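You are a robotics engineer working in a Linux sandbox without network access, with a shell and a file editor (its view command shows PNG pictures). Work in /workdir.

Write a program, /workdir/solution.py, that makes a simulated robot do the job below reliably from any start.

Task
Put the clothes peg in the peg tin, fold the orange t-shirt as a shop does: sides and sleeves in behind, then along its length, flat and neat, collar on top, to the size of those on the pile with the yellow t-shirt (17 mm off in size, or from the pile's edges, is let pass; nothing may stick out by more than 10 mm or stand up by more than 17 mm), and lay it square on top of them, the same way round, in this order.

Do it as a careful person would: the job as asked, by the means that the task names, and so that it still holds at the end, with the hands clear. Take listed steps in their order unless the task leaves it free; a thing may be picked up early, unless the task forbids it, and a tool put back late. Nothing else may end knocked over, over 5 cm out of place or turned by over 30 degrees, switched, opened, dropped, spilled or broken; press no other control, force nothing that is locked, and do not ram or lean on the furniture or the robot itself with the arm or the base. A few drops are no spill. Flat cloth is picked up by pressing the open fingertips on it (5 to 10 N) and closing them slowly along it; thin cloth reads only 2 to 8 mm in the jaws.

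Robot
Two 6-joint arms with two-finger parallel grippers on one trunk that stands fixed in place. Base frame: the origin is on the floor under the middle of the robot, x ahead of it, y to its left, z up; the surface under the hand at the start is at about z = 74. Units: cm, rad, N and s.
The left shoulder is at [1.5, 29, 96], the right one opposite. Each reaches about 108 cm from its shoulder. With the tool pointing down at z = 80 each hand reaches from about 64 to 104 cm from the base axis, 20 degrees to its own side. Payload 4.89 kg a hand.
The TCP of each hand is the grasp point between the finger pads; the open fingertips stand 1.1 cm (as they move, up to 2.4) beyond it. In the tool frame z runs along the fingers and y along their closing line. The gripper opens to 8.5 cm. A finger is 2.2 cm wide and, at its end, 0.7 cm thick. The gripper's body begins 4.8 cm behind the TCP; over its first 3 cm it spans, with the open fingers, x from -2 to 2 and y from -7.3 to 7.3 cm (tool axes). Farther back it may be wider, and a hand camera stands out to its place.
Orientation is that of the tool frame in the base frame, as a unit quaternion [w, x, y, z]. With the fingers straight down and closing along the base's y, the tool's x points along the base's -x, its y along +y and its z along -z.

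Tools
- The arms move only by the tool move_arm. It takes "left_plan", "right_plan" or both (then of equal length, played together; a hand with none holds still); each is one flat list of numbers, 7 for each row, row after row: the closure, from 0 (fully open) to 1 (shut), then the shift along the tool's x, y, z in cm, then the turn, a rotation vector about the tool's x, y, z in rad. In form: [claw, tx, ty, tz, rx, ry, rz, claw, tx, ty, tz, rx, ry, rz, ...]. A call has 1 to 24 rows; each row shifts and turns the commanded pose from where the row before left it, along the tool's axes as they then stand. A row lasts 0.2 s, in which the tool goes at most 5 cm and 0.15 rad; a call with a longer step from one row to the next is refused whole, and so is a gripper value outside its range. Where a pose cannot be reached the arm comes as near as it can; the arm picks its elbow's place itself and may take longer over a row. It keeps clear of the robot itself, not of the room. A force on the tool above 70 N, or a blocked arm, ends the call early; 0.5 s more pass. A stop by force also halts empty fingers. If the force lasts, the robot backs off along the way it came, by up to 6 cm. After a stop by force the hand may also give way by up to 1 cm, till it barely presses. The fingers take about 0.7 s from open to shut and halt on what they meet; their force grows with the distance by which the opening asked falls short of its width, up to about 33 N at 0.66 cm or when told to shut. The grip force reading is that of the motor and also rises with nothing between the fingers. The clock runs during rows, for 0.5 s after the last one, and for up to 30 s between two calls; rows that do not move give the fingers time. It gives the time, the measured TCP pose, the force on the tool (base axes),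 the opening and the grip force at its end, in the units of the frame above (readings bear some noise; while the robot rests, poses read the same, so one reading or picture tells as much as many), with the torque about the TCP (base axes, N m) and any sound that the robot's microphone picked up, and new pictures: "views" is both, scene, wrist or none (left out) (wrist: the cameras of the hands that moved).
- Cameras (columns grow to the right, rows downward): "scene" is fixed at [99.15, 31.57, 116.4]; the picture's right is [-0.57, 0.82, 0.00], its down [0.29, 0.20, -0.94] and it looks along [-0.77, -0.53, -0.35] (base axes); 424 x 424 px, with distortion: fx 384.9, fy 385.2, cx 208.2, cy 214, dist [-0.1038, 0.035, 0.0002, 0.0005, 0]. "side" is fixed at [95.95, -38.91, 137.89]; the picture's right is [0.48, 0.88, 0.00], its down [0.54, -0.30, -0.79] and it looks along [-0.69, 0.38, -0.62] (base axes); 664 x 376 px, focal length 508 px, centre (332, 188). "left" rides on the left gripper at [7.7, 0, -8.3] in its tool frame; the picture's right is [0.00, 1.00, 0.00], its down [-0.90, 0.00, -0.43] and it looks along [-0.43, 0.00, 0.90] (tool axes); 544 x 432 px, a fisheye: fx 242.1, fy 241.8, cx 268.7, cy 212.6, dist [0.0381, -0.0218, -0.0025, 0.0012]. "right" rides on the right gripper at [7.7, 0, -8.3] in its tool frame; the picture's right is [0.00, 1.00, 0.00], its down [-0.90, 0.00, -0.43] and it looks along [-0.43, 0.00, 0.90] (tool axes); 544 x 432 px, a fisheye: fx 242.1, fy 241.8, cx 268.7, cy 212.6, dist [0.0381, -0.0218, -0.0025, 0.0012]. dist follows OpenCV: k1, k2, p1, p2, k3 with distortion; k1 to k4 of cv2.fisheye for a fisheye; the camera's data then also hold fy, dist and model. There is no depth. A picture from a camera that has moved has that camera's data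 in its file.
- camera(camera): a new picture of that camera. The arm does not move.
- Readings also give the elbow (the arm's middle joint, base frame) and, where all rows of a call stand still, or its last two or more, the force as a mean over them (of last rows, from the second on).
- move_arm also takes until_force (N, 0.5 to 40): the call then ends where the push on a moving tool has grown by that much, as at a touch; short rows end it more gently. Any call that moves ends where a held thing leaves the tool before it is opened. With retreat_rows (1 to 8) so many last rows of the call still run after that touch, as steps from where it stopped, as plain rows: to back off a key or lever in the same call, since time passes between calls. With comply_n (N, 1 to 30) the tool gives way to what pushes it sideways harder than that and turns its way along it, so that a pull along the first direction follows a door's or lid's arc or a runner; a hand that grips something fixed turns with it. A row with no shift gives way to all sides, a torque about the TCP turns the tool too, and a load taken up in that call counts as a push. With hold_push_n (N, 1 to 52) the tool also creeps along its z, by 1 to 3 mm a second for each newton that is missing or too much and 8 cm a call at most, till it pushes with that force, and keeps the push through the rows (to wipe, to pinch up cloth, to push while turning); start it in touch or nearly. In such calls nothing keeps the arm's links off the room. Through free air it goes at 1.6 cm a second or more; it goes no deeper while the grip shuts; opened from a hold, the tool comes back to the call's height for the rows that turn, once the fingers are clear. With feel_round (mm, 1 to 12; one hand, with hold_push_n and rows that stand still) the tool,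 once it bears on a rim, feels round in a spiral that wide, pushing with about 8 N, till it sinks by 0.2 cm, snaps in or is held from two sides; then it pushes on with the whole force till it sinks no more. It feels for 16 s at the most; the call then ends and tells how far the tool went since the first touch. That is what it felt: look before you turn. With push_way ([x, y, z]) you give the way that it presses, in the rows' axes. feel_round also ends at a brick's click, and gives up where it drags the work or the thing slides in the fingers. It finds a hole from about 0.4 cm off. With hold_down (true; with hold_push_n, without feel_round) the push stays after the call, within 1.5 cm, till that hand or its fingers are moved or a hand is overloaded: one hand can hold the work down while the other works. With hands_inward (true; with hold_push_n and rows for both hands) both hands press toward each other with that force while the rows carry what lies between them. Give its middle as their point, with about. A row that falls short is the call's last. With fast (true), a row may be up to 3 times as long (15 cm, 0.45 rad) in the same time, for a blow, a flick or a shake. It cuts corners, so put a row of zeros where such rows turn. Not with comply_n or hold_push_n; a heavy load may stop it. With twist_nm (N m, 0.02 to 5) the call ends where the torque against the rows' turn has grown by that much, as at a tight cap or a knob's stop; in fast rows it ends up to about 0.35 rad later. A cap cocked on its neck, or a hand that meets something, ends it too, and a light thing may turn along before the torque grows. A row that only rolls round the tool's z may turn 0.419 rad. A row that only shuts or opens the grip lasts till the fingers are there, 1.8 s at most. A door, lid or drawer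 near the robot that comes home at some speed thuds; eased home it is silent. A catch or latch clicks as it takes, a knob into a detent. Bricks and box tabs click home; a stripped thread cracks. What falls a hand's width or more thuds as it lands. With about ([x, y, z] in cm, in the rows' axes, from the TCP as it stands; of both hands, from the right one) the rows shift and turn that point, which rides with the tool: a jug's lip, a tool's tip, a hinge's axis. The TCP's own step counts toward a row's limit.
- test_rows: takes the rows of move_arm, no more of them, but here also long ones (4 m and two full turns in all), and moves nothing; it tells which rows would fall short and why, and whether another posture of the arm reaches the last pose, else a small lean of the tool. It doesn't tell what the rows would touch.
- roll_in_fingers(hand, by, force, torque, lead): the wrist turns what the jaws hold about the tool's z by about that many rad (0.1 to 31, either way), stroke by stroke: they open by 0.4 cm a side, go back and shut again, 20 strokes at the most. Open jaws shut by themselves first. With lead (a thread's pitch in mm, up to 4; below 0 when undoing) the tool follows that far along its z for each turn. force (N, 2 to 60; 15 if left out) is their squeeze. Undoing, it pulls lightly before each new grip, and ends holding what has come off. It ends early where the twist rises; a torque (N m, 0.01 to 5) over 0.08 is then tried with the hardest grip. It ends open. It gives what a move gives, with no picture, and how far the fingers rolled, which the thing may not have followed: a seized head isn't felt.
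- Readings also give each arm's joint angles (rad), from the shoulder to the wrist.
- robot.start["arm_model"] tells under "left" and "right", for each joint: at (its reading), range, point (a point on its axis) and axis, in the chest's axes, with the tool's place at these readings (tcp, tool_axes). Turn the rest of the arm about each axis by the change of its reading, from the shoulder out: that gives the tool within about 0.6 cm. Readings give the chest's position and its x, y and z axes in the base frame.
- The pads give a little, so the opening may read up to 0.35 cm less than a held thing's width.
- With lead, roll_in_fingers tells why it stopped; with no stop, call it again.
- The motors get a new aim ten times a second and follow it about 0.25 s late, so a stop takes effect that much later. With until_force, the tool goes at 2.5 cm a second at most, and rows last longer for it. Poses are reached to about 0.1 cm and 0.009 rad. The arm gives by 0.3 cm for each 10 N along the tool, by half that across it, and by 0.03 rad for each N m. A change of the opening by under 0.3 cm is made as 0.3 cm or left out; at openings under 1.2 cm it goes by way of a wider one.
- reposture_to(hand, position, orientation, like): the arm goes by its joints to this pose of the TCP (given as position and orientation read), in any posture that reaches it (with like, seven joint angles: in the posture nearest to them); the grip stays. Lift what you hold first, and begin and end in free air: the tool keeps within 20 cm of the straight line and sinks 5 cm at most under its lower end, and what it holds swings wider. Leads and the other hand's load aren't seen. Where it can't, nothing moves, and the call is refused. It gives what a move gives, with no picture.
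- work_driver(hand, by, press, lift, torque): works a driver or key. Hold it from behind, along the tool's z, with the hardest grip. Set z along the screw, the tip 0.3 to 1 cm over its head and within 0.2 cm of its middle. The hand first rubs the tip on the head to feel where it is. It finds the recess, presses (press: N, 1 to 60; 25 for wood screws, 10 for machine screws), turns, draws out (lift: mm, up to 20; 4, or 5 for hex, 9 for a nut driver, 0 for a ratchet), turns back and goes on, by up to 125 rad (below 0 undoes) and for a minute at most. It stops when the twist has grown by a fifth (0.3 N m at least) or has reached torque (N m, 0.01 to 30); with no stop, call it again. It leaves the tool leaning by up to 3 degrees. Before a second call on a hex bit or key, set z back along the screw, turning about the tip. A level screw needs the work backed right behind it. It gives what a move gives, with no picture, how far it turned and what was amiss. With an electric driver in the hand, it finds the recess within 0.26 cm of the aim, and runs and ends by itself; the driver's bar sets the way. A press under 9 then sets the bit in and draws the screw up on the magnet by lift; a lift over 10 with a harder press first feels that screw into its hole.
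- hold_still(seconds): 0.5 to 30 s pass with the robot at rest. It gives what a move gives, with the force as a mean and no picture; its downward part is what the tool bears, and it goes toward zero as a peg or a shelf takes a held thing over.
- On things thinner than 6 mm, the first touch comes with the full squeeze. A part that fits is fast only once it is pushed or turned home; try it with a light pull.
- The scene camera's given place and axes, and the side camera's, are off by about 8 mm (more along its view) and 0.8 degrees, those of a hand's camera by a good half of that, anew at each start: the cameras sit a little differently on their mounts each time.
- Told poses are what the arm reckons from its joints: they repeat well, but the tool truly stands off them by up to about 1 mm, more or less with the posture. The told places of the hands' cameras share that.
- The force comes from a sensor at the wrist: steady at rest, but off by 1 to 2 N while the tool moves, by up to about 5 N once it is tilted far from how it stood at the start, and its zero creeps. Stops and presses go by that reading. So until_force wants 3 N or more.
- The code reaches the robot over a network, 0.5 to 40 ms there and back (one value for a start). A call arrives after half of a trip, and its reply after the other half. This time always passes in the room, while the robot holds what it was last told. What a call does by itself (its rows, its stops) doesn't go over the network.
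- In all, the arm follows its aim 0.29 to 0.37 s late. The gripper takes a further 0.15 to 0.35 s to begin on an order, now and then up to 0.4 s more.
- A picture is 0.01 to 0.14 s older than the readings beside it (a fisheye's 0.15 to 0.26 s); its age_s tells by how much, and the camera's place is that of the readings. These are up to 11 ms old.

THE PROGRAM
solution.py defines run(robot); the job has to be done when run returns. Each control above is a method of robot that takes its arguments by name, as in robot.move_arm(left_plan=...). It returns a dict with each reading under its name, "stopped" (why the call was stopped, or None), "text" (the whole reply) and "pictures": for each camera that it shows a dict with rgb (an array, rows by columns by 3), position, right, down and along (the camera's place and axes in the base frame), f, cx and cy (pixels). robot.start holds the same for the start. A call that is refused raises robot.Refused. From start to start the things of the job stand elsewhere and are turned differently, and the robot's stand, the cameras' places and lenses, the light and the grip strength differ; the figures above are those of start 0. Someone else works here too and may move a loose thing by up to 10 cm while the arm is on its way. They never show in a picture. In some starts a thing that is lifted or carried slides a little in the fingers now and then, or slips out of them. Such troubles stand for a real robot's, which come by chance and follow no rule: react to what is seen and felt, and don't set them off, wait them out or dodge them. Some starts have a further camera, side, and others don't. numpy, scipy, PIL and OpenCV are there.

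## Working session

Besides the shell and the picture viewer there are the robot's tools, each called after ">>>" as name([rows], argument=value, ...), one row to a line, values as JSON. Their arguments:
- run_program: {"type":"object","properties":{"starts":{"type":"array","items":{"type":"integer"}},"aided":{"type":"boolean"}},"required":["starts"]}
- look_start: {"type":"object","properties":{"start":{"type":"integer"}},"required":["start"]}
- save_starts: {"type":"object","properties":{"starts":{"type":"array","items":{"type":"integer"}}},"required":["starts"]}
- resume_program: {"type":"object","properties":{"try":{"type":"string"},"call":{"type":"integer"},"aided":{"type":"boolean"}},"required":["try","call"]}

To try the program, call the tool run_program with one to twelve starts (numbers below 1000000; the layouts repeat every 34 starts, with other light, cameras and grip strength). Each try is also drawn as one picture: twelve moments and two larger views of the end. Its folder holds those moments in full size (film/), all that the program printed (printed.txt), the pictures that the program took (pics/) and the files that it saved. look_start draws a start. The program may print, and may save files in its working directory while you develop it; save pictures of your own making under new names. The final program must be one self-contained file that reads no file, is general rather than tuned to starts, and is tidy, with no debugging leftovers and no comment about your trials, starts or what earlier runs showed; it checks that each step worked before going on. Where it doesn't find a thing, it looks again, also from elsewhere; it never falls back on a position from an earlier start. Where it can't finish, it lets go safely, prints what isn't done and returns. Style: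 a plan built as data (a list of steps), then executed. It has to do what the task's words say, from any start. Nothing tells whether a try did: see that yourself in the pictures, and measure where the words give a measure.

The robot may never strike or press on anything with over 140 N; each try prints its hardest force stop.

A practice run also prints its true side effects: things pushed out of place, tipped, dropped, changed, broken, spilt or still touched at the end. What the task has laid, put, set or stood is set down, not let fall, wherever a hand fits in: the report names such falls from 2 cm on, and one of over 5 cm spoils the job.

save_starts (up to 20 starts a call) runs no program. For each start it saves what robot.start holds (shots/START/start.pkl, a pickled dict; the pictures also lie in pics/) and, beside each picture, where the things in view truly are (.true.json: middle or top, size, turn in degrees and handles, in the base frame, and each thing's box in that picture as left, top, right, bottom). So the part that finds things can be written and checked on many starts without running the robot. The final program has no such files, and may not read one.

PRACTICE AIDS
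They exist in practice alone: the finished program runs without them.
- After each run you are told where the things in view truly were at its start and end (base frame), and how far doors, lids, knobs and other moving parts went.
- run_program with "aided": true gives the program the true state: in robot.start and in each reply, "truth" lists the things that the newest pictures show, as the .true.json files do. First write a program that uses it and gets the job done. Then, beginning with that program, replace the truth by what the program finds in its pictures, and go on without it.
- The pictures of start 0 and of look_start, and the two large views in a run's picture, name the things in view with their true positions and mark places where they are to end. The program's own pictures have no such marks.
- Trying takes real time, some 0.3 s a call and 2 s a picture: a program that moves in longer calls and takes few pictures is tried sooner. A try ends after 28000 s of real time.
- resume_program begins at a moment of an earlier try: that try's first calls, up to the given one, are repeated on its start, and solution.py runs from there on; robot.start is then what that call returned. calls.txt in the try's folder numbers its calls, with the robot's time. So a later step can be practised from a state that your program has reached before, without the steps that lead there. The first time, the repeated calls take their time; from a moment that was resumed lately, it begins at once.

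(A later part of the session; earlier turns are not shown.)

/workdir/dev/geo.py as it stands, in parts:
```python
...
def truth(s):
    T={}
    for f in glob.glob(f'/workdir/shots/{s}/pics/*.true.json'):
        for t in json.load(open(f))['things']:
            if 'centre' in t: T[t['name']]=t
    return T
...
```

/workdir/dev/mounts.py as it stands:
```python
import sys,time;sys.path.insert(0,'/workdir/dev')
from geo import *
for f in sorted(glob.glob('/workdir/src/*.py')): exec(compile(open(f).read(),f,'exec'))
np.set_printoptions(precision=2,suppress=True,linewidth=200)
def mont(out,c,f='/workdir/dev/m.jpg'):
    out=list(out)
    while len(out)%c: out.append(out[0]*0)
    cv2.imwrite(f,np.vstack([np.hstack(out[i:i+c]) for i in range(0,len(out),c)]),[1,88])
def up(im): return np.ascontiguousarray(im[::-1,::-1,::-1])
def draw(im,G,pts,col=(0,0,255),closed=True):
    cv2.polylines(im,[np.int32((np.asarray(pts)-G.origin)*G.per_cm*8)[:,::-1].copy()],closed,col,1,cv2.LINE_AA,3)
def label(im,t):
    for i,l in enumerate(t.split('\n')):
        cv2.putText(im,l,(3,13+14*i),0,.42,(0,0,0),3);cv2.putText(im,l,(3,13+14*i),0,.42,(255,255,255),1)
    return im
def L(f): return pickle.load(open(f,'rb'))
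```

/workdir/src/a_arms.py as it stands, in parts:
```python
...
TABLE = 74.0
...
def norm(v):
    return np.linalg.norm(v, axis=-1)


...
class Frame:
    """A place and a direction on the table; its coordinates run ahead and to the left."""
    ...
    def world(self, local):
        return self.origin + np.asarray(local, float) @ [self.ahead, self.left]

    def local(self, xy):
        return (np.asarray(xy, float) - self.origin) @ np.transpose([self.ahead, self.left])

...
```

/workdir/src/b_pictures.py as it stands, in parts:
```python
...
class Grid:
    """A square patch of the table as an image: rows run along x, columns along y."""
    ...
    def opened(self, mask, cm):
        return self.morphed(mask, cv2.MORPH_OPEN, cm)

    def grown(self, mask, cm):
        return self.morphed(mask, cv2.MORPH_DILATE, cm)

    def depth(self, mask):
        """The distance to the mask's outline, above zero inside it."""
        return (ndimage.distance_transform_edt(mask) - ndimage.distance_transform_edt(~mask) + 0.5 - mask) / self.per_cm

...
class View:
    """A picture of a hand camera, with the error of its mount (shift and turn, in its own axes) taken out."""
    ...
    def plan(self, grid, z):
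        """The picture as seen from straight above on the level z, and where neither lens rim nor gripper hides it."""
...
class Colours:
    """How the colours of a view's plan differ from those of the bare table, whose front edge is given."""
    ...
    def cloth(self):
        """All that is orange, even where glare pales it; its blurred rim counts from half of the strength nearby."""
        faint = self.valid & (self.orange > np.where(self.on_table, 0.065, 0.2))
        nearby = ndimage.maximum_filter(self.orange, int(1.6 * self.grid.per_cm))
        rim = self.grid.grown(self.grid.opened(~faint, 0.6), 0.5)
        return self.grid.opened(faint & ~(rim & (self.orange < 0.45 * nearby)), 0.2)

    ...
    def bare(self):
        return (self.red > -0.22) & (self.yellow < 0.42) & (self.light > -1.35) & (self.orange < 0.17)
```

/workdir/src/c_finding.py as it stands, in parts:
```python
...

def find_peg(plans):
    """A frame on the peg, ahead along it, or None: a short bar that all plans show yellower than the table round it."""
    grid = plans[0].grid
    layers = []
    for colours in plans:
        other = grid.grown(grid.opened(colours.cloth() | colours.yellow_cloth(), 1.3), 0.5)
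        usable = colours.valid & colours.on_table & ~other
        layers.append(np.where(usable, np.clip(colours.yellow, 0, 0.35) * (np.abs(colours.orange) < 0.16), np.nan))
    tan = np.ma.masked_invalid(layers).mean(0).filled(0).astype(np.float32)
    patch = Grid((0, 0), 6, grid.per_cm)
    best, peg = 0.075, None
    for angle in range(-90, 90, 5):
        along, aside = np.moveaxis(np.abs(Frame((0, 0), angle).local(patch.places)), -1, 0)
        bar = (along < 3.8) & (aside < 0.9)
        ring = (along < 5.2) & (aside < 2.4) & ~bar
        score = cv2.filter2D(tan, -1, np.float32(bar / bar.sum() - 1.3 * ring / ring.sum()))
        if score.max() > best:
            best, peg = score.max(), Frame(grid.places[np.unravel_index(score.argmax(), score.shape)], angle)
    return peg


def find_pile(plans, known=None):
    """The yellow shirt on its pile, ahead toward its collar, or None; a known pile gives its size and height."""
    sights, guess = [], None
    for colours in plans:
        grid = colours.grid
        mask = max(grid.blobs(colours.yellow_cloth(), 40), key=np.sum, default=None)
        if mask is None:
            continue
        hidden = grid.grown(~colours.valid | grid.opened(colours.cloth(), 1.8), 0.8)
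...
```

>>> run_program(starts=[816,35,36,37,39,40], aided=true)

```text
start 816: the program ran to its end; ended at 40 s after 22 calls; force stops 0; side effects: none; picture: runs/017_start816/film.png
truly, at the start (base frame, cm): clothes peg middle [47.6, -8.5, 74.8], turned 168.0 degrees; peg tin top [45.9, 9.2, 74.4], turned -91.0 degrees; orange t-shirt middle [53.7, -20.2, 77.2], its own corners (two of the hem, then the upper outer ends) [[46.0, -22.1, 74.1], [53.0, -20.0, 74.1], [60.3, -29.0, 74.1], [47.0, -13.6, 74.1]], the middle of its top edge [62.4, -21.0, 74.5], 20% lying open; peg tin middle [45.9, 9.2, 76.0], turned -91.0 degrees; folded yellow t-shirt middle [76.4, 3.6, 77.1], turned -66.0 degrees; folded blue t-shirt middle [77.2, 4.3, 75.0], turned -69.0 degrees; miniature television middle [73.5, -61.0, 76.7], turned -86.0 degrees; mug middle [70.0, 38.0, 80.7], turned -70.0 degrees
truly, at the end (base frame, cm): clothes peg middle [47.6, -8.5, 74.8], turned 168.0 degrees; peg tin top [45.9, 9.2, 74.4], turned -91.0 degrees; orange t-shirt middle [53.7, -20.2, 77.2], its own corners (two of the hem, then the upper outer ends) [[46.0, -22.1, 74.1], [53.0, -20.0, 74.1], [60.3, -29.0, 74.1], [47.0, -13.6, 74.1]], the middle of its top edge [62.4, -21.0, 74.5], 20% lying open; folded yellow t-shirt middle [76.4, 3.6, 77.1], turned -66.0 degrees; folded blue t-shirt middle [77.2, 4.3, 75.0], turned -69.0 degrees; mug middle [70.0, 38.0, 80.7], turned -70.0 degrees; kettle switch middle [84.3, 37.3, 79.8], turned to 0.0 degrees (shut 0.0, open 14.0); kettle middle [94.0, 39.7, 87.4], turned -90.0 degrees; kettle base middle [94.0, 42.8, 77.1], turned -90.0 degrees; peg tin middle [45.9, 9.2, 76.0], turned -91.0 degrees
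truly, parts that move: kettle switch turns from 0 (shut) to 14 (open) degrees: 0 at the start, 0 to 0 on the way, 0 at the end
variant 5
FAILED Trouble('the right hand does not reach [113.  -2.  85.]')

start 35: the program ran to its end; ended at 152 s after 88 calls; force stops 0; side effects: model television tipped; model television was pushed out of place; picture: runs/017_start35/film.png
truly, at the start (base frame, cm): clothes peg middle [36.3, 7.1, 74.8], turned -117.0 degrees; peg tin top [37.7, 25.9, 74.4], turned -91.0 degrees; orange t-shirt middle [52.2, -10.3, 77.2], its own corners (two of the hem, then the upper outer ends) [[44.3, -9.2, 74.1], [51.6, -9.9, 74.1], [55.1, -21.0, 74.1], [48.3, -1.7, 74.1]], the middle of its top edge [59.9, -14.2, 74.5], 21% lying open; folded yellow t-shirt middle [60.9, 12.7, 77.1], turned -62.0 degrees; folded blue t-shirt middle [61.5, 13.2, 75.0], turned -64.0 degrees; peg tin middle [37.7, 25.9, 76.0], turned -91.0 degrees; mug middle [60.0, 48.0, 80.7], turned -70.0 degrees; kettle switch middle [74.3, 47.3, 79.8], turned to 0.0 degrees (shut 0.0, open 14.0); kettle lid middle [84.1, 52.5, 97.5], turned to -0.0 degrees (shut 0.0, open 82.0); miniature television middle [63.5, -51.0, 76.7], turned -86.0 degrees; miniature fireplace middle [79.2, -49.0, 81.5], turned -84.0 degrees; kettle middle [84.0, 49.7, 87.4], turned -90.0 degrees; miniature window shade middle [71.3, -49.0, 75.4], turned -88.0 degrees
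truly, at the end (base frame, cm): clothes peg middle [37.8, 25.8, 75.2], turned 165.0 degrees; peg tin top [37.7, 25.9, 74.4], turned -91.0 degrees; orange t-shirt middle [50.3, -17.9, 74.5], its own corners (two of the hem, then the upper outer ends) [[71.6, -1.5, 75.1], [73.3, -32.8, 74.4], [41.7, -39.5, 75.0], [38.2, 4.3, 74.7]], the middle of its top edge [30.2, -19.3, 75.0], 92% lying open; peg tin middle [37.7, 25.9, 76.0], turned -91.0 degrees; folded yellow t-shirt middle [60.9, 12.7, 77.1], turned -62.0 degrees; folded blue t-shirt middle [61.5, 13.2, 75.0], turned -64.0 degrees; mug middle [60.0, 48.0, 80.7], turned -70.0 degrees
truly, parts that move: kettle switch turns from 0 (shut) to 14 (open) degrees: 0 at the start, 0 to 0 on the way, 0 at the end; kettle lid turns from 0 (shut) to 82 (open) degrees: -0 at the start, -0 to -0 on the way, -0 at the end
variant 0
FAILED Trouble('the orange shirt is not to be seen')

start 36: the program ran to its end; ended at 51 s after 32 calls; force stops 0; side effects: none; picture: runs/017_start36/film.png
truly, at the start (base frame, cm): clothes peg middle [48.3, -10.4, 74.8], turned -20.0 degrees; peg tin top [45.7, 15.6, 74.4], turned -96.0 degrees; orange t-shirt middle [60.5, -20.7, 77.2], its own corners (two of the hem, then the upper outer ends) [[52.7, -19.3, 74.1], [59.9, -20.2, 74.1], [63.0, -31.4, 74.1], [57.0, -11.9, 74.1]], the middle of its top edge [68.1, -24.8, 74.5], 20% lying open; peg tin middle [45.7, 15.6, 76.0], turned -96.0 degrees; mug middle [70.0, 38.0, 80.7], turned -70.0 degrees; folded yellow t-shirt middle [76.9, 0.5, 77.1], turned -115.0 degrees
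truly, at the end (base frame, cm): clothes peg middle [48.3, -10.4, 74.8], turned -20.0 degrees; peg tin top [45.7, 15.6, 74.4], turned -96.0 degrees; orange t-shirt middle [60.5, -20.7, 77.2], its own corners (two of the hem, then the upper outer ends) [[52.7, -19.3, 74.1], [59.9, -20.2, 74.1], [63.0, -31.4, 74.1], [57.0, -11.9, 74.1]], the middle of its top edge [68.1, -24.8, 74.5], 20% lying open; mug middle [70.0, 38.0, 80.7], turned -70.0 degrees; peg tin middle [45.7, 15.6, 76.0], turned -96.0 degrees; kettle switch middle [84.3, 37.3, 79.8], turned to 0.0 degrees (shut 0.0, open 14.0); folded yellow t-shirt middle [76.9, 0.5, 77.1], turned -115.0 degrees; folded blue t-shirt middle [77.8, 0.9, 75.0], turned -117.0 degrees; mug middle [70.0, 54.0, 80.7], turned -120.0 degrees; kettle middle [94.0, 39.7, 87.4], turned -90.0 degrees; kettle lid middle [94.1, 42.5, 97.5], turned to -0.0 degrees (shut 0.0, open 82.0); kettle base middle [94.0, 42.8, 77.1], turned -90.0 degrees; teaspoon middle [69.0, 66.0, 76.7], turned 170.0 degrees
truly, parts that move: kettle switch turns from 0 (shut) to 14 (open) degrees: 0 at the start, 0 to 0 on the way, 0 at the end; kettle lid turns from 0 (shut) to 82 (open) degrees: -0 at the start, -0 to -0 on the way, -0 at the end
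variant 3
FAILED Trouble('the peg is not in the jaws')

start 37: the program ran to its end; ended at 44 s after 24 calls; force stops 0; side effects: none; picture: runs/017_start37/film.png
truly, at the start (base frame, cm): clothes peg middle [37.1, -3.5, 74.8], turned -150.0 degrees; peg tin top [38.3, 18.6, 74.4], turned -89.0 degrees; orange t-shirt middle [53.2, -20.3, 77.2], its own corners (two of the hem, then the upper outer ends) [[45.7, -17.7, 74.1], [52.8, -19.7, 74.1], [54.0, -31.3, 74.1], [51.1, -11.1, 74.1]], the middle of its top edge [60.1, -25.6, 74.5], 20% lying open; kettle switch middle [74.3, 42.3, 79.8], turned to 0.0 degrees (shut 0.0, open 14.0); mug middle [60.0, 43.0, 80.7], turned -70.0 degrees; kettle lid middle [84.0, 47.5, 97.5], turned to -0.0 degrees (shut 0.0, open 82.0); folded yellow t-shirt middle [67.0, 0.2, 77.1], turned -76.0 degrees; folded blue t-shirt middle [68.0, 1.5, 75.0], turned -78.0 degrees; kettle middle [84.0, 44.7, 87.4], turned -90.0 degrees; peg tin middle [38.3, 18.6, 76.0], turned -89.0 degrees; kettle base middle [84.0, 47.8, 77.1], turned -90.0 degrees; miniature television middle [63.5, -56.0, 76.7], turned -86.0 degrees; miniature fireplace middle [79.2, -54.0, 81.5], turned -84.0 degrees; miniature window shade middle [71.3, -54.0, 75.4], turned -88.0 degrees; mug middle [60.0, 59.0, 80.7], turned -120.0 degrees
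truly, at the end (base frame, cm): clothes peg middle [37.1, -3.5, 74.8], turned -150.0 degrees; peg tin top [38.3, 18.6, 74.4], turned -89.0 degrees; orange t-shirt middle [53.2, -20.3, 77.2], its own corners (two of the hem, then the upper outer ends) [[45.7, -17.7, 74.1], [52.8, -19.7, 74.1], [54.0, -31.3, 74.1], [51.1, -11.1, 74.1]], the middle of its top edge [60.1, -25.6, 74.5], 20% lying open; mug middle [60.0, 43.0, 80.7], turned -70.0 degrees; kettle switch middle [74.3, 42.3, 79.8], turned to 0.0 degrees (shut 0.0, open 14.0); peg tin middle [38.3, 18.6, 76.0], turned -89.0 degrees; mug middle [60.0, 59.0, 80.7], turned -120.0 degrees; kettle middle [84.0, 44.7, 87.4], turned -90.0 degrees; folded yellow t-shirt middle [67.0, 0.2, 77.1], turned -76.0 degrees; folded blue t-shirt middle [68.0, 1.5, 75.0], turned -78.0 degrees; kettle lid middle [84.0, 47.5, 97.5], turned to -0.0 degrees (shut 0.0, open 82.0); kettle base middle [84.0, 47.8, 77.1], turned -90.0 degrees; teaspoon middle [59.0, 71.0, 76.7], turned 170.0 degrees
truly, parts that move: kettle switch turns from 0 (shut) to 14 (open) degrees: 0 at the start, 0 to 0 on the way, 0 at the end; kettle lid turns from 0 (shut) to 82 (open) degrees: -0 at the start, -0 to -0 on the way, -0 at the end
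variant 2
FAILED Trouble('the peg is not in the jaws')

start 39: the program ran to its end; ended at 51 s after 30 calls; force stops 0; side effects: none; picture: runs/017_start39/film.png
truly, at the start (base frame, cm): clothes peg middle [40.6, 0.7, 74.8], turned 12.0 degrees; peg tin top [43.0, 19.9, 74.4], turned -14.0 degrees; orange t-shirt middle [59.1, -20.9, 77.2], its own corners (two of the hem, then the upper outer ends) [[51.2, -21.1, 74.1], [58.5, -20.5, 74.1], [63.9, -30.8, 74.1], [53.8, -13.1, 74.1]], the middle of its top edge [67.5, -23.3, 74.5], 20% lying open; miniature television middle [68.5, -56.0, 76.7], turned -86.0 degrees; folded yellow t-shirt middle [66.1, 7.7, 77.1], turned -100.0 degrees; peg tin middle [43.0, 19.9, 76.0], turned -14.0 degrees; miniature window shade middle [76.3, -54.0, 75.4], turned -88.0 degrees; folded blue t-shirt middle [67.1, 7.4, 75.0], turned -102.0 degrees; miniature fireplace middle [84.2, -54.0, 81.5], turned -84.0 degrees; mug middle [65.0, 43.0, 80.7], turned -70.0 degrees; miniature canvas middle [68.5, -65.5, 75.3], turned -90.0 degrees
truly, at the end (base frame, cm): clothes peg middle [40.6, 0.7, 74.8], turned 12.0 degrees; peg tin top [43.0, 19.9, 74.4], turned -14.0 degrees; orange t-shirt middle [59.1, -20.9, 77.2], its own corners (two of the hem, then the upper outer ends) [[51.2, -21.1, 74.1], [58.5, -20.5, 74.1], [63.9, -30.8, 74.1], [53.8, -13.1, 74.1]], the middle of its top edge [67.5, -23.3, 74.5], 20% lying open; mug middle [65.0, 43.0, 80.7], turned -70.0 degrees; kettle switch middle [79.3, 42.3, 79.8], turned to 0.0 degrees (shut 0.0, open 14.0); folded yellow t-shirt middle [66.1, 7.7, 77.1], turned -100.0 degrees; peg tin middle [43.0, 19.9, 76.0], turned -14.0 degrees; folded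 blue t-shirt middle [67.1, 7.4, 75.0], turned -102.0 degrees; kettle middle [89.0, 44.7, 87.4], turned -90.0 degrees; mug middle [65.0, 59.0, 80.7], turned -120.0 degrees; kettle base middle [89.0, 47.8, 77.1], turned -90.0 degrees; teaspoon middle [64.0, 71.0, 76.7], turned 170.0 degrees
truly, parts that move: kettle switch turns from 0 (shut) to 14 (open) degrees: 0 at the start, 0 to 0 on the way, 0 at the end; kettle lid turns from 0 (shut) to 82 (open) degrees: -0 at the start, -0 to -0 on the way, -0 at the end
variant 1
FAILED Trouble('the peg is not in the jaws')

start 40: the program ran to its end; ended at 52 s after 30 calls; force stops 0; side effects: none; picture: runs/017_start40/film.png
truly, at the start (base frame, cm): clothes peg middle [49.7, 0.4, 74.8], turned 166.0 degrees; peg tin top [47.8, 24.8, 74.4], turned -86.0 degrees; orange t-shirt middle [61.4, -14.7, 77.2], its own corners (two of the hem, then the upper outer ends) [[53.5, -13.8, 74.1], [60.8, -14.3, 74.1], [64.5, -25.3, 74.1], [57.3, -6.2, 74.1]], the middle of its top edge [69.2, -18.4, 74.5], 21% lying open; mug middle [70.0, 48.0, 80.7], turned -70.0 degrees; peg tin middle [47.8, 24.8, 76.0], turned -86.0 degrees; kettle switch middle [84.3, 47.3, 79.8], turned to 0.0 degrees (shut 0.0, open 14.0); folded yellow t-shirt middle [78.2, 10.5, 77.1], turned -106.0 degrees; kettle lid middle [94.1, 52.5, 97.5], turned to -0.0 degrees (shut 0.0, open 82.0); folded blue t-shirt middle [79.2, 10.5, 75.0], turned -108.0 degrees; kettle middle [94.0, 49.7, 87.4], turned -90.0 degrees; miniature television middle [73.5, -51.0, 76.7], turned -86.0 degrees; mug middle [70.0, 64.0, 80.7], turned -120.0 degrees; miniature window shade middle [81.3, -49.0, 75.4], turned -88.0 degrees; miniature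 fireplace middle [89.2, -49.0, 81.5], turned -84.0 degrees
truly, at the end (base frame, cm): clothes peg middle [49.7, 0.4, 74.8], turned 166.0 degrees; peg tin top [47.8, 24.8, 74.4], turned -86.0 degrees; orange t-shirt middle [61.4, -14.7, 77.2], its own corners (two of the hem, then the upper outer ends) [[53.5, -13.8, 74.1], [60.8, -14.3, 74.1], [64.5, -25.3, 74.1], [57.3, -6.2, 74.1]], the middle of its top edge [69.2, -18.4, 74.5], 21% lying open; mug middle [70.0, 48.0, 80.7], turned -70.0 degrees; peg tin middle [47.8, 24.8, 76.0], turned -86.0 degrees; kettle switch middle [84.3, 47.3, 79.8], turned to 0.0 degrees (shut 0.0, open 14.0); folded yellow t-shirt middle [78.2, 10.5, 77.1], turned -106.0 degrees; folded blue t-shirt middle [79.2, 10.5, 75.0], turned -108.0 degrees; mug middle [70.0, 64.0, 80.7], turned -120.0 degrees; kettle middle [94.0, 49.7, 87.4], turned -90.0 degrees; kettle lid middle [94.1, 52.5, 97.5], turned to -0.0 degrees (shut 0.0, open 82.0); kettle base middle [94.0, 52.8, 77.1], turned -90.0 degrees; teaspoon middle [69.0, 76.0, 76.7], turned 170.0 degrees
truly, parts that move: kettle switch turns from 0 (shut) to 14 (open) degrees: 0 at the start, 0 to 0 on the way, 0 at the end; kettle lid turns from 0 (shut) to 82 (open) degrees: -0 at the start, -0 to -0 on the way, -0 at the end
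variant 4
FAILED Trouble('the peg is not in the jaws')
```

```bash
cd /workdir; for s in 816 35 36 37; do echo == $s; grep -v '^  File\|^    [a-z~^]*(\|~~\|\^^' runs/017_start$s/log.txt | cut -c1-220 | head -75; done
```

```text
== 816
variant 5 {'HEM_EASE': 1.1, 'CREASE': ((0, 7.8), (14, 8.5), (42.6, 7.7))} 1798407705.2743404
[0] 0.0s survey
   pic p01_survey_l
   pic p02_survey_r
   pic p03_survey_l
   pic p04_survey_l
   pic p05_survey_l
   pic p06_survey_r
   pic p07_survey_r
   pic p08_survey_r
   calibrated_mounts -> {l:[-0.24, -0.28, 0.65, 0.01, 0.0, -0.0] r:[0.27, 0.52, 0.46, 0.0, -0.01, -0.01]}
   find_edge -> F([37.8, -20.6],0.0)
   find_pile -> P(F([76.2, 3.4],24.7),[21.6, 17.6, 77.9])
   find_tin -> [45.95, 9.17]
   find_peg -> F([47.6, -8.6],-10.0)
[14] 20.6s put_peg_in_tin
   pic p09_put_peg_in__l
   find_tin -> [46.05, 9.27]
   peg_is_in_tin -> False
  [16] 32.1s take_peg
     pic p10_put_peg_in_-take_peg_l
     find_peg -> F([73.0, 1.9],-5.0)
     pic p11_put_peg_in_-take_peg_l
     find_peg -> F([87.8, -5.6],-15.0)
     pic p12_put_peg_in_-take_peg_r
     find_peg -> F([113.5, -1.8],0.0)
     TROUBLE in take_peg the right hand does not reach [113.  -2.  85.]
   TROUBLE in put_peg_in_tin the right hand does not reach [113.  -2.  85.]
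Traceback (most recent call last):
<run_path>.Trouble: the right hand does not reach [113.  -2.  85.]

1798407765.0121708
== 35
variant 0 {'HEM_EASE': 0.5, 'CREASE': ((0, 8.6), (14, 8.8), (42.6, 7.7))} 1798407701.0814161
[0] 0.0s survey
   pic p01_survey_l
   pic p02_survey_r
   pic p03_survey_l
   pic p04_survey_l
   pic p05_survey_l
   pic p06_survey_r
   pic p07_survey_r
   pic p08_survey_r
   calibrated_mounts -> {l:[0.2, 0.35, -0.62, -0.0, -0.0, 0.0] r:[0.08, 0.49, 0.8, 0.0, -0.01, -0.0]}
   find_edge -> F([27.9, -10.8],0.0)
   find_pile -> P(F([60.9, 12.7],28.6),[21.9, 18.0, 77.6])
   find_tin -> None
   find_tin -> None
   find_tin -> [37.93, 25.21]
   find_peg -> F([36.7, 6.8],65.0)
[14] 21.0s put_peg_in_tin
   pic p09_put_peg_in__l
   find_tin -> [37.83, 25.91]
   peg_is_in_tin -> False
  [16] 32.9s take_peg
     pic p10_put_peg_in_-take_peg_l
     find_peg -> F([36.4, 7.1],65.0)
     pic p11_put_peg_in_-take_peg_l
     find_peg -> F([36.4, 7.1],65.0)
   pic p12_put_peg_in__l
   find_tin -> [37.73, 25.91]
   pic p13_put_peg_in__l
   find_tin -> [37.83, 25.91]
   peg_is_in_tin -> True
[32] 54.6s spread_shirt
   pic p14_spread_shir_r
   see_shirt -> S([52.1, -10.8],302)
   find_flat_shirt -> None
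  [34] 56.3s stretch_out S([52.1, -10.8],302)
     room_for -> F([43.9, -11.3],-90.0)
     loose_end -> ([57.3, -19.02] [-0.84, -0.54])
    [34] 56.3s pinch {r:B([57.3, -19.0],out-147,yaw-57,lean0)} 4.20
         l:z104.0 w8.52 r:z74.4 w0.56 T[[44.3,-9.2,74.1],[51.6,-9.9,74.1],[57.4,-19.8,75.2],[48.3,-1.7,74.1]] n[60.1,-14.3,74.5] top85.0 o0.2
     pic p15_spread_shir-stretch_out_l
    [43] 75.8s pinch {l:B([49.8, -14.1],out0,yaw-90,lean0)} 4.20
         l:z74.3 w0.64 r:z77.4 w0.56 T[[36.0,-10.4,74.2],[41.8,-32.1,74.1],[43.7,-55.0,78.3],[51.1,-11.4,75.0]] n[37.6,-32.0,75.5] top79.4 o0.4
     room_for -> F([23.9, -26.3],0.0)
    [49] 87.9s tauten 21.80
         half 21.81
    [56] 99.1s let_go {l:[0.0, 0.0, 0.0] r:[0.0, 0.0, 0.0]} 4.20
         l:z82.5 w4.24 r:z82.3 w4.24 T[[35.2,-10.2,74.2],[35.4,-41.0,75.1],[62.0,-48.7,75.7],[62.4,-1.6,74.7]] n[52.9,-25.6,74.6] top76.8 o0.69
   pic p16_spread_shir_r
   see_shirt -> S([50.6, -25.5],1047)
   find_flat_shirt -> None
  [60] 105.2s lay_by_hem S([50.6, -25.5],1047) F([34.6, -25.8],-179.1)
     room_for -> F([31.9, -17.3],0.0)
    [60] 105.2s pinch {r:B([37.5, -40.4],out-179,yaw91,lean0) l:B([37.1, -11.3],out-179,yaw-89,lean0)} 3.20
TXT 63 stopped in row 8 (right hand): the force on the tool changed by as much as was asked; the commanded pose now lies on the row's line, as far along as the tool got
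         l:z74.3 w0.2 r:z74.3 w0.2 T[[36.8,-10.5,74.1],[37.3,-41.2,74.8],[62.0,-48.6,75.7],[62.4,-1.6,74.7]] n[52.8,-25.6,74.6] top76.8 o0.68
    [67] 120.6s tauten 17.00
         half 15.94
    [74] 132.1s let_go {l:[3.0, 0.0, 0.0] r:[3.0, 0.0, 0.0]}
         l:z81.6 w2.6 r:z81.6 w2.6 T[[71.6,-1.5,75.1],[73.3,-32.8,74.4],[41.7,-39.5,75.0],[38.2,4.3,74.7]] n[30.2,-19.3,75.0] top76.8 o0.92
   pic p17_spread_shir_r
   pic p18_spread_shir_r
   pic p19_spread_shir_r
   pic p20_spread_shir_r
   pic p21_spread_shir_r
   pic p22_spread_shir_r
   TROUBLE in see_shirt the orange shirt is not to be seen
   TROUBLE in spread_shirt the orange shirt is not to be seen
Traceback (most recent call last):
== 36
variant 3 {'HEM_EASE': 0.5, 'CREASE': ((0, 7.8), (14, 8.5), (42.6, 7.7))} 1798407704.986919
[0] 0.0s survey
   pic p01_survey_l
   pic p02_survey_r
   pic p03_survey_l
   pic p04_survey_l
   pic p05_survey_l
   pic p06_survey_r
   pic p07_survey_r
   pic p08_survey_r
   calibrated_mounts -> {l:[0.7, 0.13, 0.49, 0.0, -0.0, 0.01] r:[0.15, 0.13, -0.9, 0.0, -0.01, 0.01]}
   find_edge -> F([37.5, -20.8],-1.0)
   find_pile -> P(F([77.2, 0.5],-24.3),[21.9, 18.1, 77.4])
   find_tin -> None
   find_tin -> None
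   find_tin -> None
   find_tin -> None
   pic p09_survey_l
   find_tin -> [45.79, 15.59]
   find_peg -> F([51.0, 24.8],-5.0)
[16] 30.6s put_peg_in_tin
   pic p10_put_peg_in__l
   find_tin -> [45.85, 15.76]
   peg_is_in_tin -> False
  [18] 34.6s take_peg
     pic p11_put_peg_in_-take_peg_l
     find_peg -> F([54.1, 24.3],0.0)
     pic p12_put_peg_in_-take_peg_l
     find_peg -> F([56.8, 24.3],-5.0)
     pic p13_put_peg_in_-take_peg_l
     find_peg -> F([59.0, 24.3],0.0)
     pic p14_put_peg_in_-take_peg_l
     find_peg -> F([60.8, 24.4],0.0)
     pic p15_put_peg_in_-take_peg_l
     find_peg -> F([62.3, 24.3],0.0)
TXT 30 stopped in row 1 (left hand): the force on the tool changed by as much as was asked; the commanded pose now lies on the row's line, as far along as the tool got
     TROUBLE in take_peg the peg is not in the jaws
   TROUBLE in put_peg_in_tin the peg is not in the jaws
Traceback (most recent call last):
<run_path>.Trouble: the peg is not in the jaws

1798407778.2773128
== 37
variant 2 {'HEM_EASE': 1.1, 'CREASE': ((0, 8.6), (14, 8.8), (42.6, 7.7))} 1798407702.7666483
[0] 0.0s survey
   pic p01_survey_l
   pic p02_survey_r
   pic p03_survey_l
   pic p04_survey_l
   pic p05_survey_l
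   pic p06_survey_r
   pic p07_survey_r
   pic p08_survey_r
   calibrated_mounts -> {l:[0.24, -0.14, 0.24, 0.0, 0.0, 0.01] r:[0.12, 0.06, -0.19, 0.01, 0.0, -0.0]}
   find_edge -> F([27.9, -20.1],-1.0)
   find_pile -> P(F([67.1, 0.2],14.3),[21.7, 18.0, 77.7])
   find_tin -> None
   find_tin -> None
   find_tin -> [38.59, 18.14]
   find_peg -> F([41.0, 29.6],0.0)
[14] 21.2s put_peg_in_tin
   pic p09_put_peg_in__l
   find_tin -> [38.29, 18.64]
   peg_is_in_tin -> False
  [16] 33.2s take_peg
     pic p10_put_peg_in_-take_peg_l
     find_peg -> F([55.5, 29.1],0.0)
     pic p11_put_peg_in_-take_peg_l
     find_peg -> F([56.0, 29.1],-5.0)
TXT 22 stopped in row 1 (left hand): the force on the tool changed by as much as was asked; the commanded pose now lies on the row's line, as far along as the tool got
     TROUBLE in take_peg the peg is not in the jaws
   TROUBLE in put_peg_in_tin the peg is not in the jaws
Traceback (most recent call last):
<run_path>.Trouble: the peg is not in the jaws

1798407764.3074465
```

```bash
cd /workdir; cat >> dev/mounts.py <<'EOF'
def P(f):
    p=L(f);p['rgb']=cv2.imdecode(p['rgb'],-1);return p
def pics(run,pat='p*'): return sorted(glob.glob(f'/workdir/runs/{run}/{pat}.pkl'))
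def raw(fs,c=3,k=.6): mont([label(cv2.resize(P(f)['rgb'][:,:,::-1],None,fx=k,fy=k,interpolation=cv2.INTER_AREA),f.split('/')[-2][-6:]+' '+f.split('/')[-1][:-4]) for f in fs],c)
def last_mounts(run):
    M={}
    for f in pics(run): M[f[-5]]=L(f)['mount']
    return M
EOF
python3 - <<'EOF'
exec(open('/workdir/dev/mounts.py').read())
raw(pics('017_start36')[2:8]+pics('017_start816')[9:10]+pics('017_start35')[16:18],3,.8)
EOF
```

```text
(no output)
```

View /workdir/dev/m.jpg

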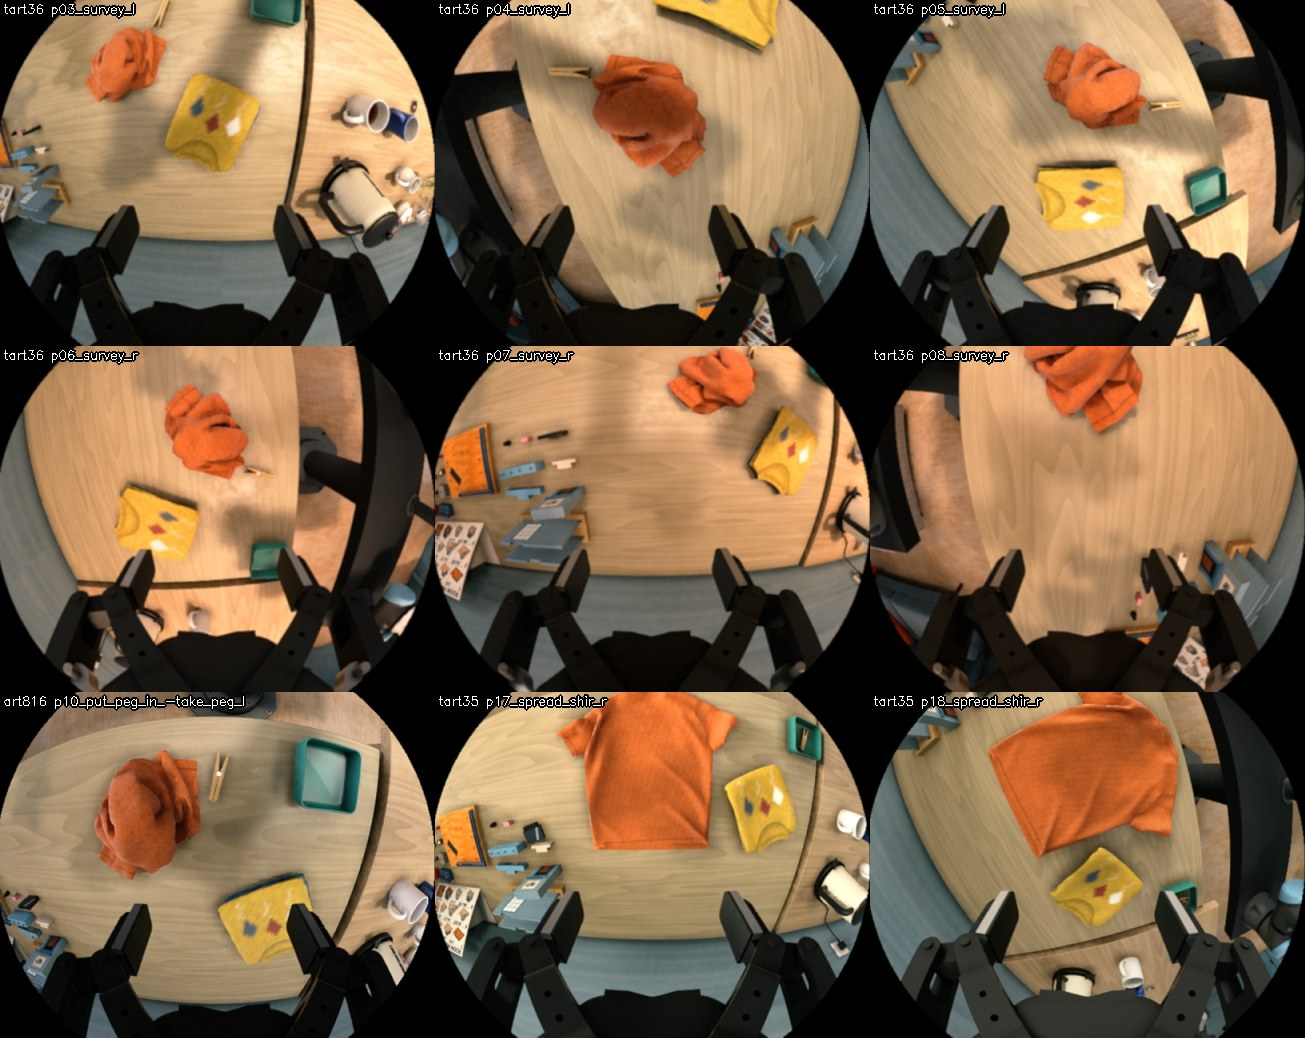

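View /workdir/runs/017_start35/film.png

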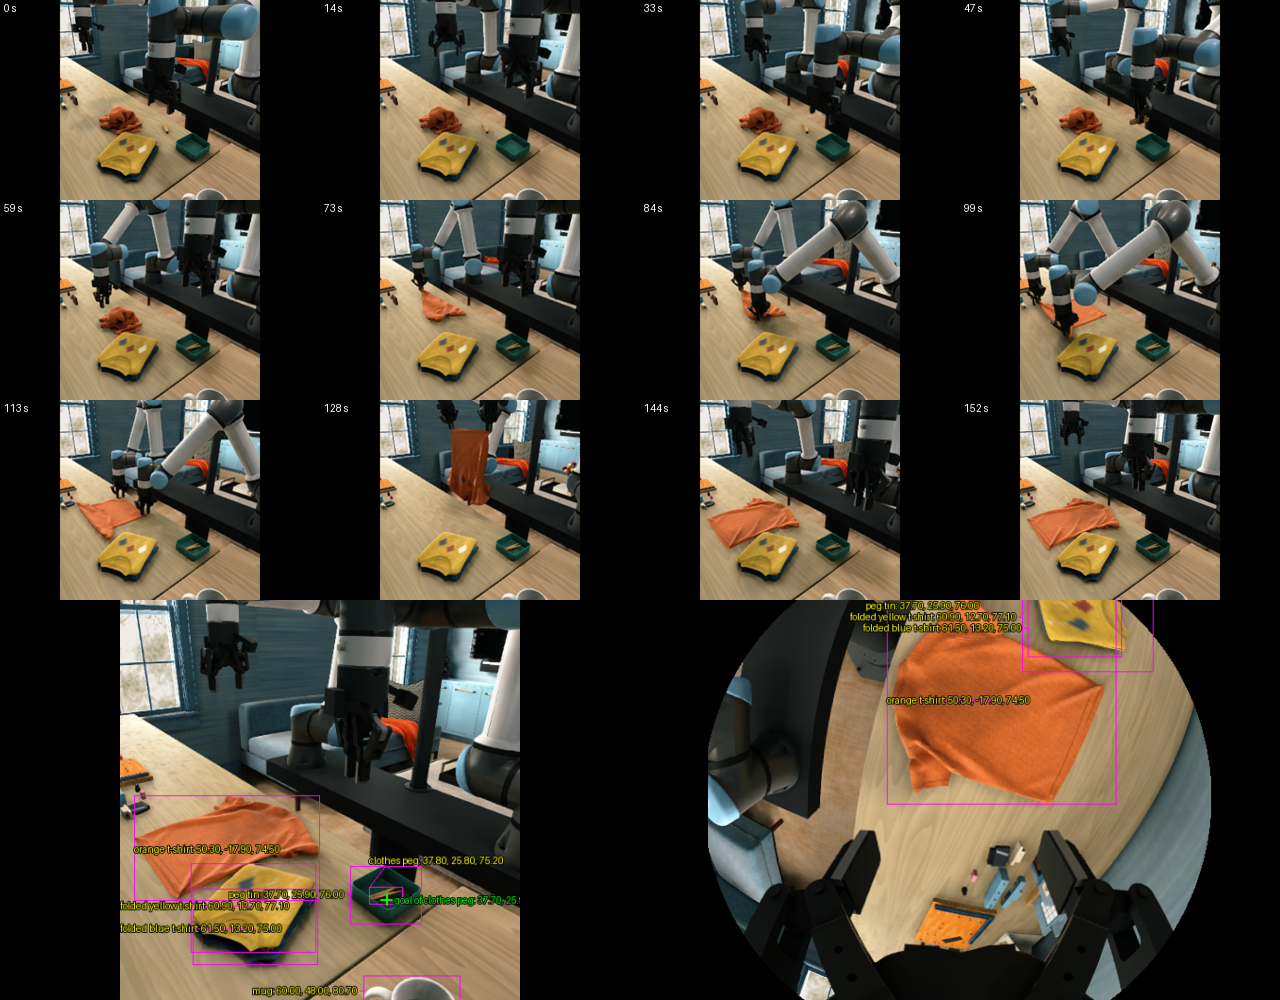

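```bash
cd /workdir; cat > /tmp/t.py <<'EOF'
exec(open('/workdir/dev/mounts.py').read())
out=[]
for s in (816,35,36,37,39,40):
    run=f'017_start{s}';M=last_mounts(run);fs=pics(run);e=Frame(*L(fs[-1])['edge']);T=truth(s%34)
    c=np.array(T['clothes peg']['centre'][:2]);g=Grid(c,9,8)
    for f in fs[2:6]:
        v=View(P(f),M[f[-5]]);C=Colours(v,e,g,TABLE+1)
        out.append(label(up(v.plan(g,TABLE+1)[0]),str(s)))
        out.append(up(np.uint8(np.clip(np.stack([128+C.orange*400,128+C.light*100,128+C.yellow*400],-1),0,255))))
mont(out,8)
EOF
python3 /tmp/t.py
```

```text
(no output)
```

View /workdir/dev/m.jpg

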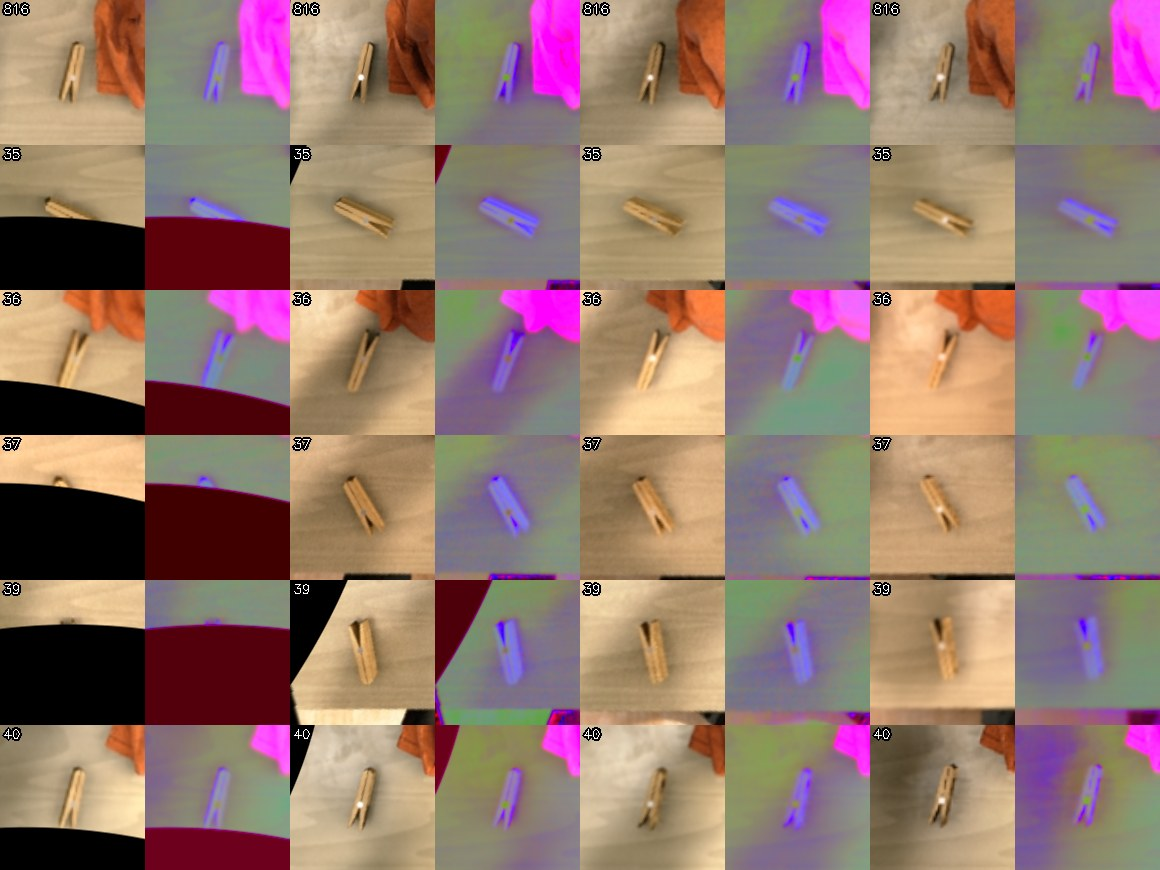

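```bash
cd /workdir; python3 - <<'EOF'
p='src/c_finding.py';s=open(p).read()
a=s.index('def find_peg');b=s.index('def find_pile')
s=s[:a]+'''def find_peg(plans, near):
    """A frame on the peg, ahead along it, or None: a short bar, yellower than the table, with plain table on three sides."""
    grid = plans[0].grid
    tans, others = [], []
    for colours in plans:
        shirt = grid.grown(grid.opened(colours.cloth(), 1.3), 0.5)
        other = ~(colours.on_table & colours.bare()) & ~shirt
        tan = np.clip(colours.yellow - ndimage.median_filter(colours.yellow, footprint=np.indices((41, 41)).__mod__(5).sum(0) == 0), 0, 0.2)
        tans.append(np.where(colours.valid, tan * ~shirt * (np.abs(colours.orange) < 0.2) * (colours.light > -1.5), np.nan))
        others.append(np.where(colours.valid, np.where(other, 0.2, tan * ~shirt), np.nan))
    tan, other = (np.float32(np.ma.masked_invalid(layers).mean(0).filled(unseen)) for layers, unseen in ((tans, 0), (others, 0.2)))
    likely = np.exp(-(norm(grid.places - near) / 45) ** 2)
    patch = Grid((0, 0), 8, grid.per_cm)

    def mean(image, part):
        return cv2.filter2D(image, -1, np.float32(part / part.sum()))

    best, peg = 0.035, None
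    for angle in range(-90, 90, 5):
        along, aside = np.moveaxis(Frame((0, 0), angle).local(patch.places), -1, 0)
        round_it = [(np.abs(along) < 4) & (np.abs(way * aside - 2.4) < 0.9) for way in (1, -1)]
        round_it += [(np.abs(way * along - 6) < 1.5) & (np.abs(aside) < 1) for way in (1, -1)]
        second = np.sort([mean(other, part) for part in round_it], 0)[2]
        score = (mean(tan, (np.abs(along) < 3.8) & (np.abs(aside) < 0.9)) - 1.5 * second) * likely
        if score.max() > best:
            best, peg = score.max(), Frame(grid.places[np.unravel_index(score.argmax(), score.shape)], angle)
    global BEST;BEST=best
    return peg


'''+s[b:]
s=s.replace("ndimage.median_filter(colours.yellow, footprint=np.indices((41, 41)).__mod__(5).sum(0) == 0)","grid.usual(colours.yellow, 4.5)")
open(p,'w').write(s)
p='src/b_pictures.py';s=open(p).read()
s=s.replace('''    def depth(self, mask):
''','''    def usual(self, image, cm):
        """The median of what lies within so many cm."""
        coarse = ndimage.median_filter(image[::self.per_cm, ::self.per_cm], 2 * int(cm) + 1)
        return cv2.resize(coarse, image.shape)

    def depth(self, mask):
''')
open(p,'w').write(s)
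EOF
cat > /tmp/t.py <<'EOF'
exec(open('/workdir/dev/mounts.py').read())
for s in (816,35,36,37,39,40):
    run=f'017_start{s}';M=last_mounts(run);fs=pics(run);e=Frame(*L(fs[-1])['edge']);T=truth(s%34)
    c=np.array(T['clothes peg']['centre'][:2]);sh=np.array(T['orange t-shirt']['centre'][:2]);g=Grid(e.world((25,15)),42,5)
    V=[View(P(f),M[f[-5]]) for f in fs[2:6]];t=time.time()
    r=find_peg([Colours(v,e,g,TABLE+1) for v in V],sh);print(s,r and (r.origin-c,r.angle),round(BEST,3),round(time.time()-t,1),end=' | ')
    for f in fs[:11]:
        if s==35 and 'take' in f:continue
        v=View(P(f),M[f[-5]]);g=Grid(c+(3,4),26,6);r=find_peg([Colours(v,e,g,TABLE+1)],c+(3,4))
        print('-' if r is None else f'{norm(r.origin-c):.1f}/{BEST:.2f}',end=' ')
    print()
EOF
python3 /tmp/t.py
```

```text
816 (array([ 0.05, -0.13]), -10.0) 0.119 11.5 | 0.2/0.15 0.4/0.14 0.2/0.14 0.2/0.12 0.2/0.14 0.0/0.13 0.2/0.11 - 0.5/0.14 0.2/0.10 22.4/0.05 
35 (array([ 0.43, -0.29]), 65.0) 0.123 10.8 | 0.4/0.12 0.6/0.17 2.2/0.08 0.6/0.16 0.6/0.16 0.3/0.16 17.1/0.09 - 0.3/0.15 
36 (array([0.08, 0.17]), -20.0) 0.108 12.1 | 0.5/0.16 0.8/0.14 1.5/0.12 0.2/0.13 0.2/0.10 0.2/0.12 30.8/0.09 - 0.4/0.13 1.1/0.17 1.1/0.18 
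37 (array([ 0.69, -0.16]), 30.0) 0.12 13.1 | 26.4/0.04 1.2/0.18 - 0.7/0.16 0.6/0.15 0.7/0.16 23.8/0.08 - 0.8/0.16 1.3/0.16 20.9/0.04 
39 (array([ 0.38, -0.67]), 5.0) 0.105 12.2 | 0.2/0.14 27.3/0.12 16.0/0.06 0.7/0.16 0.7/0.15 1.0/0.14 14.5/0.06 - 0.2/0.11 0.7/0.16 0.8/0.16 
40 (array([ 0.11, -0.27]), -15.0) 0.118 10.3 | 0.7/0.17 0.6/0.17 0.8/0.12 0.3/0.15 0.4/0.15 0.7/0.14 32.1/0.10 - 0.8/0.17 1.0/0.17 1.3/0.17 
```

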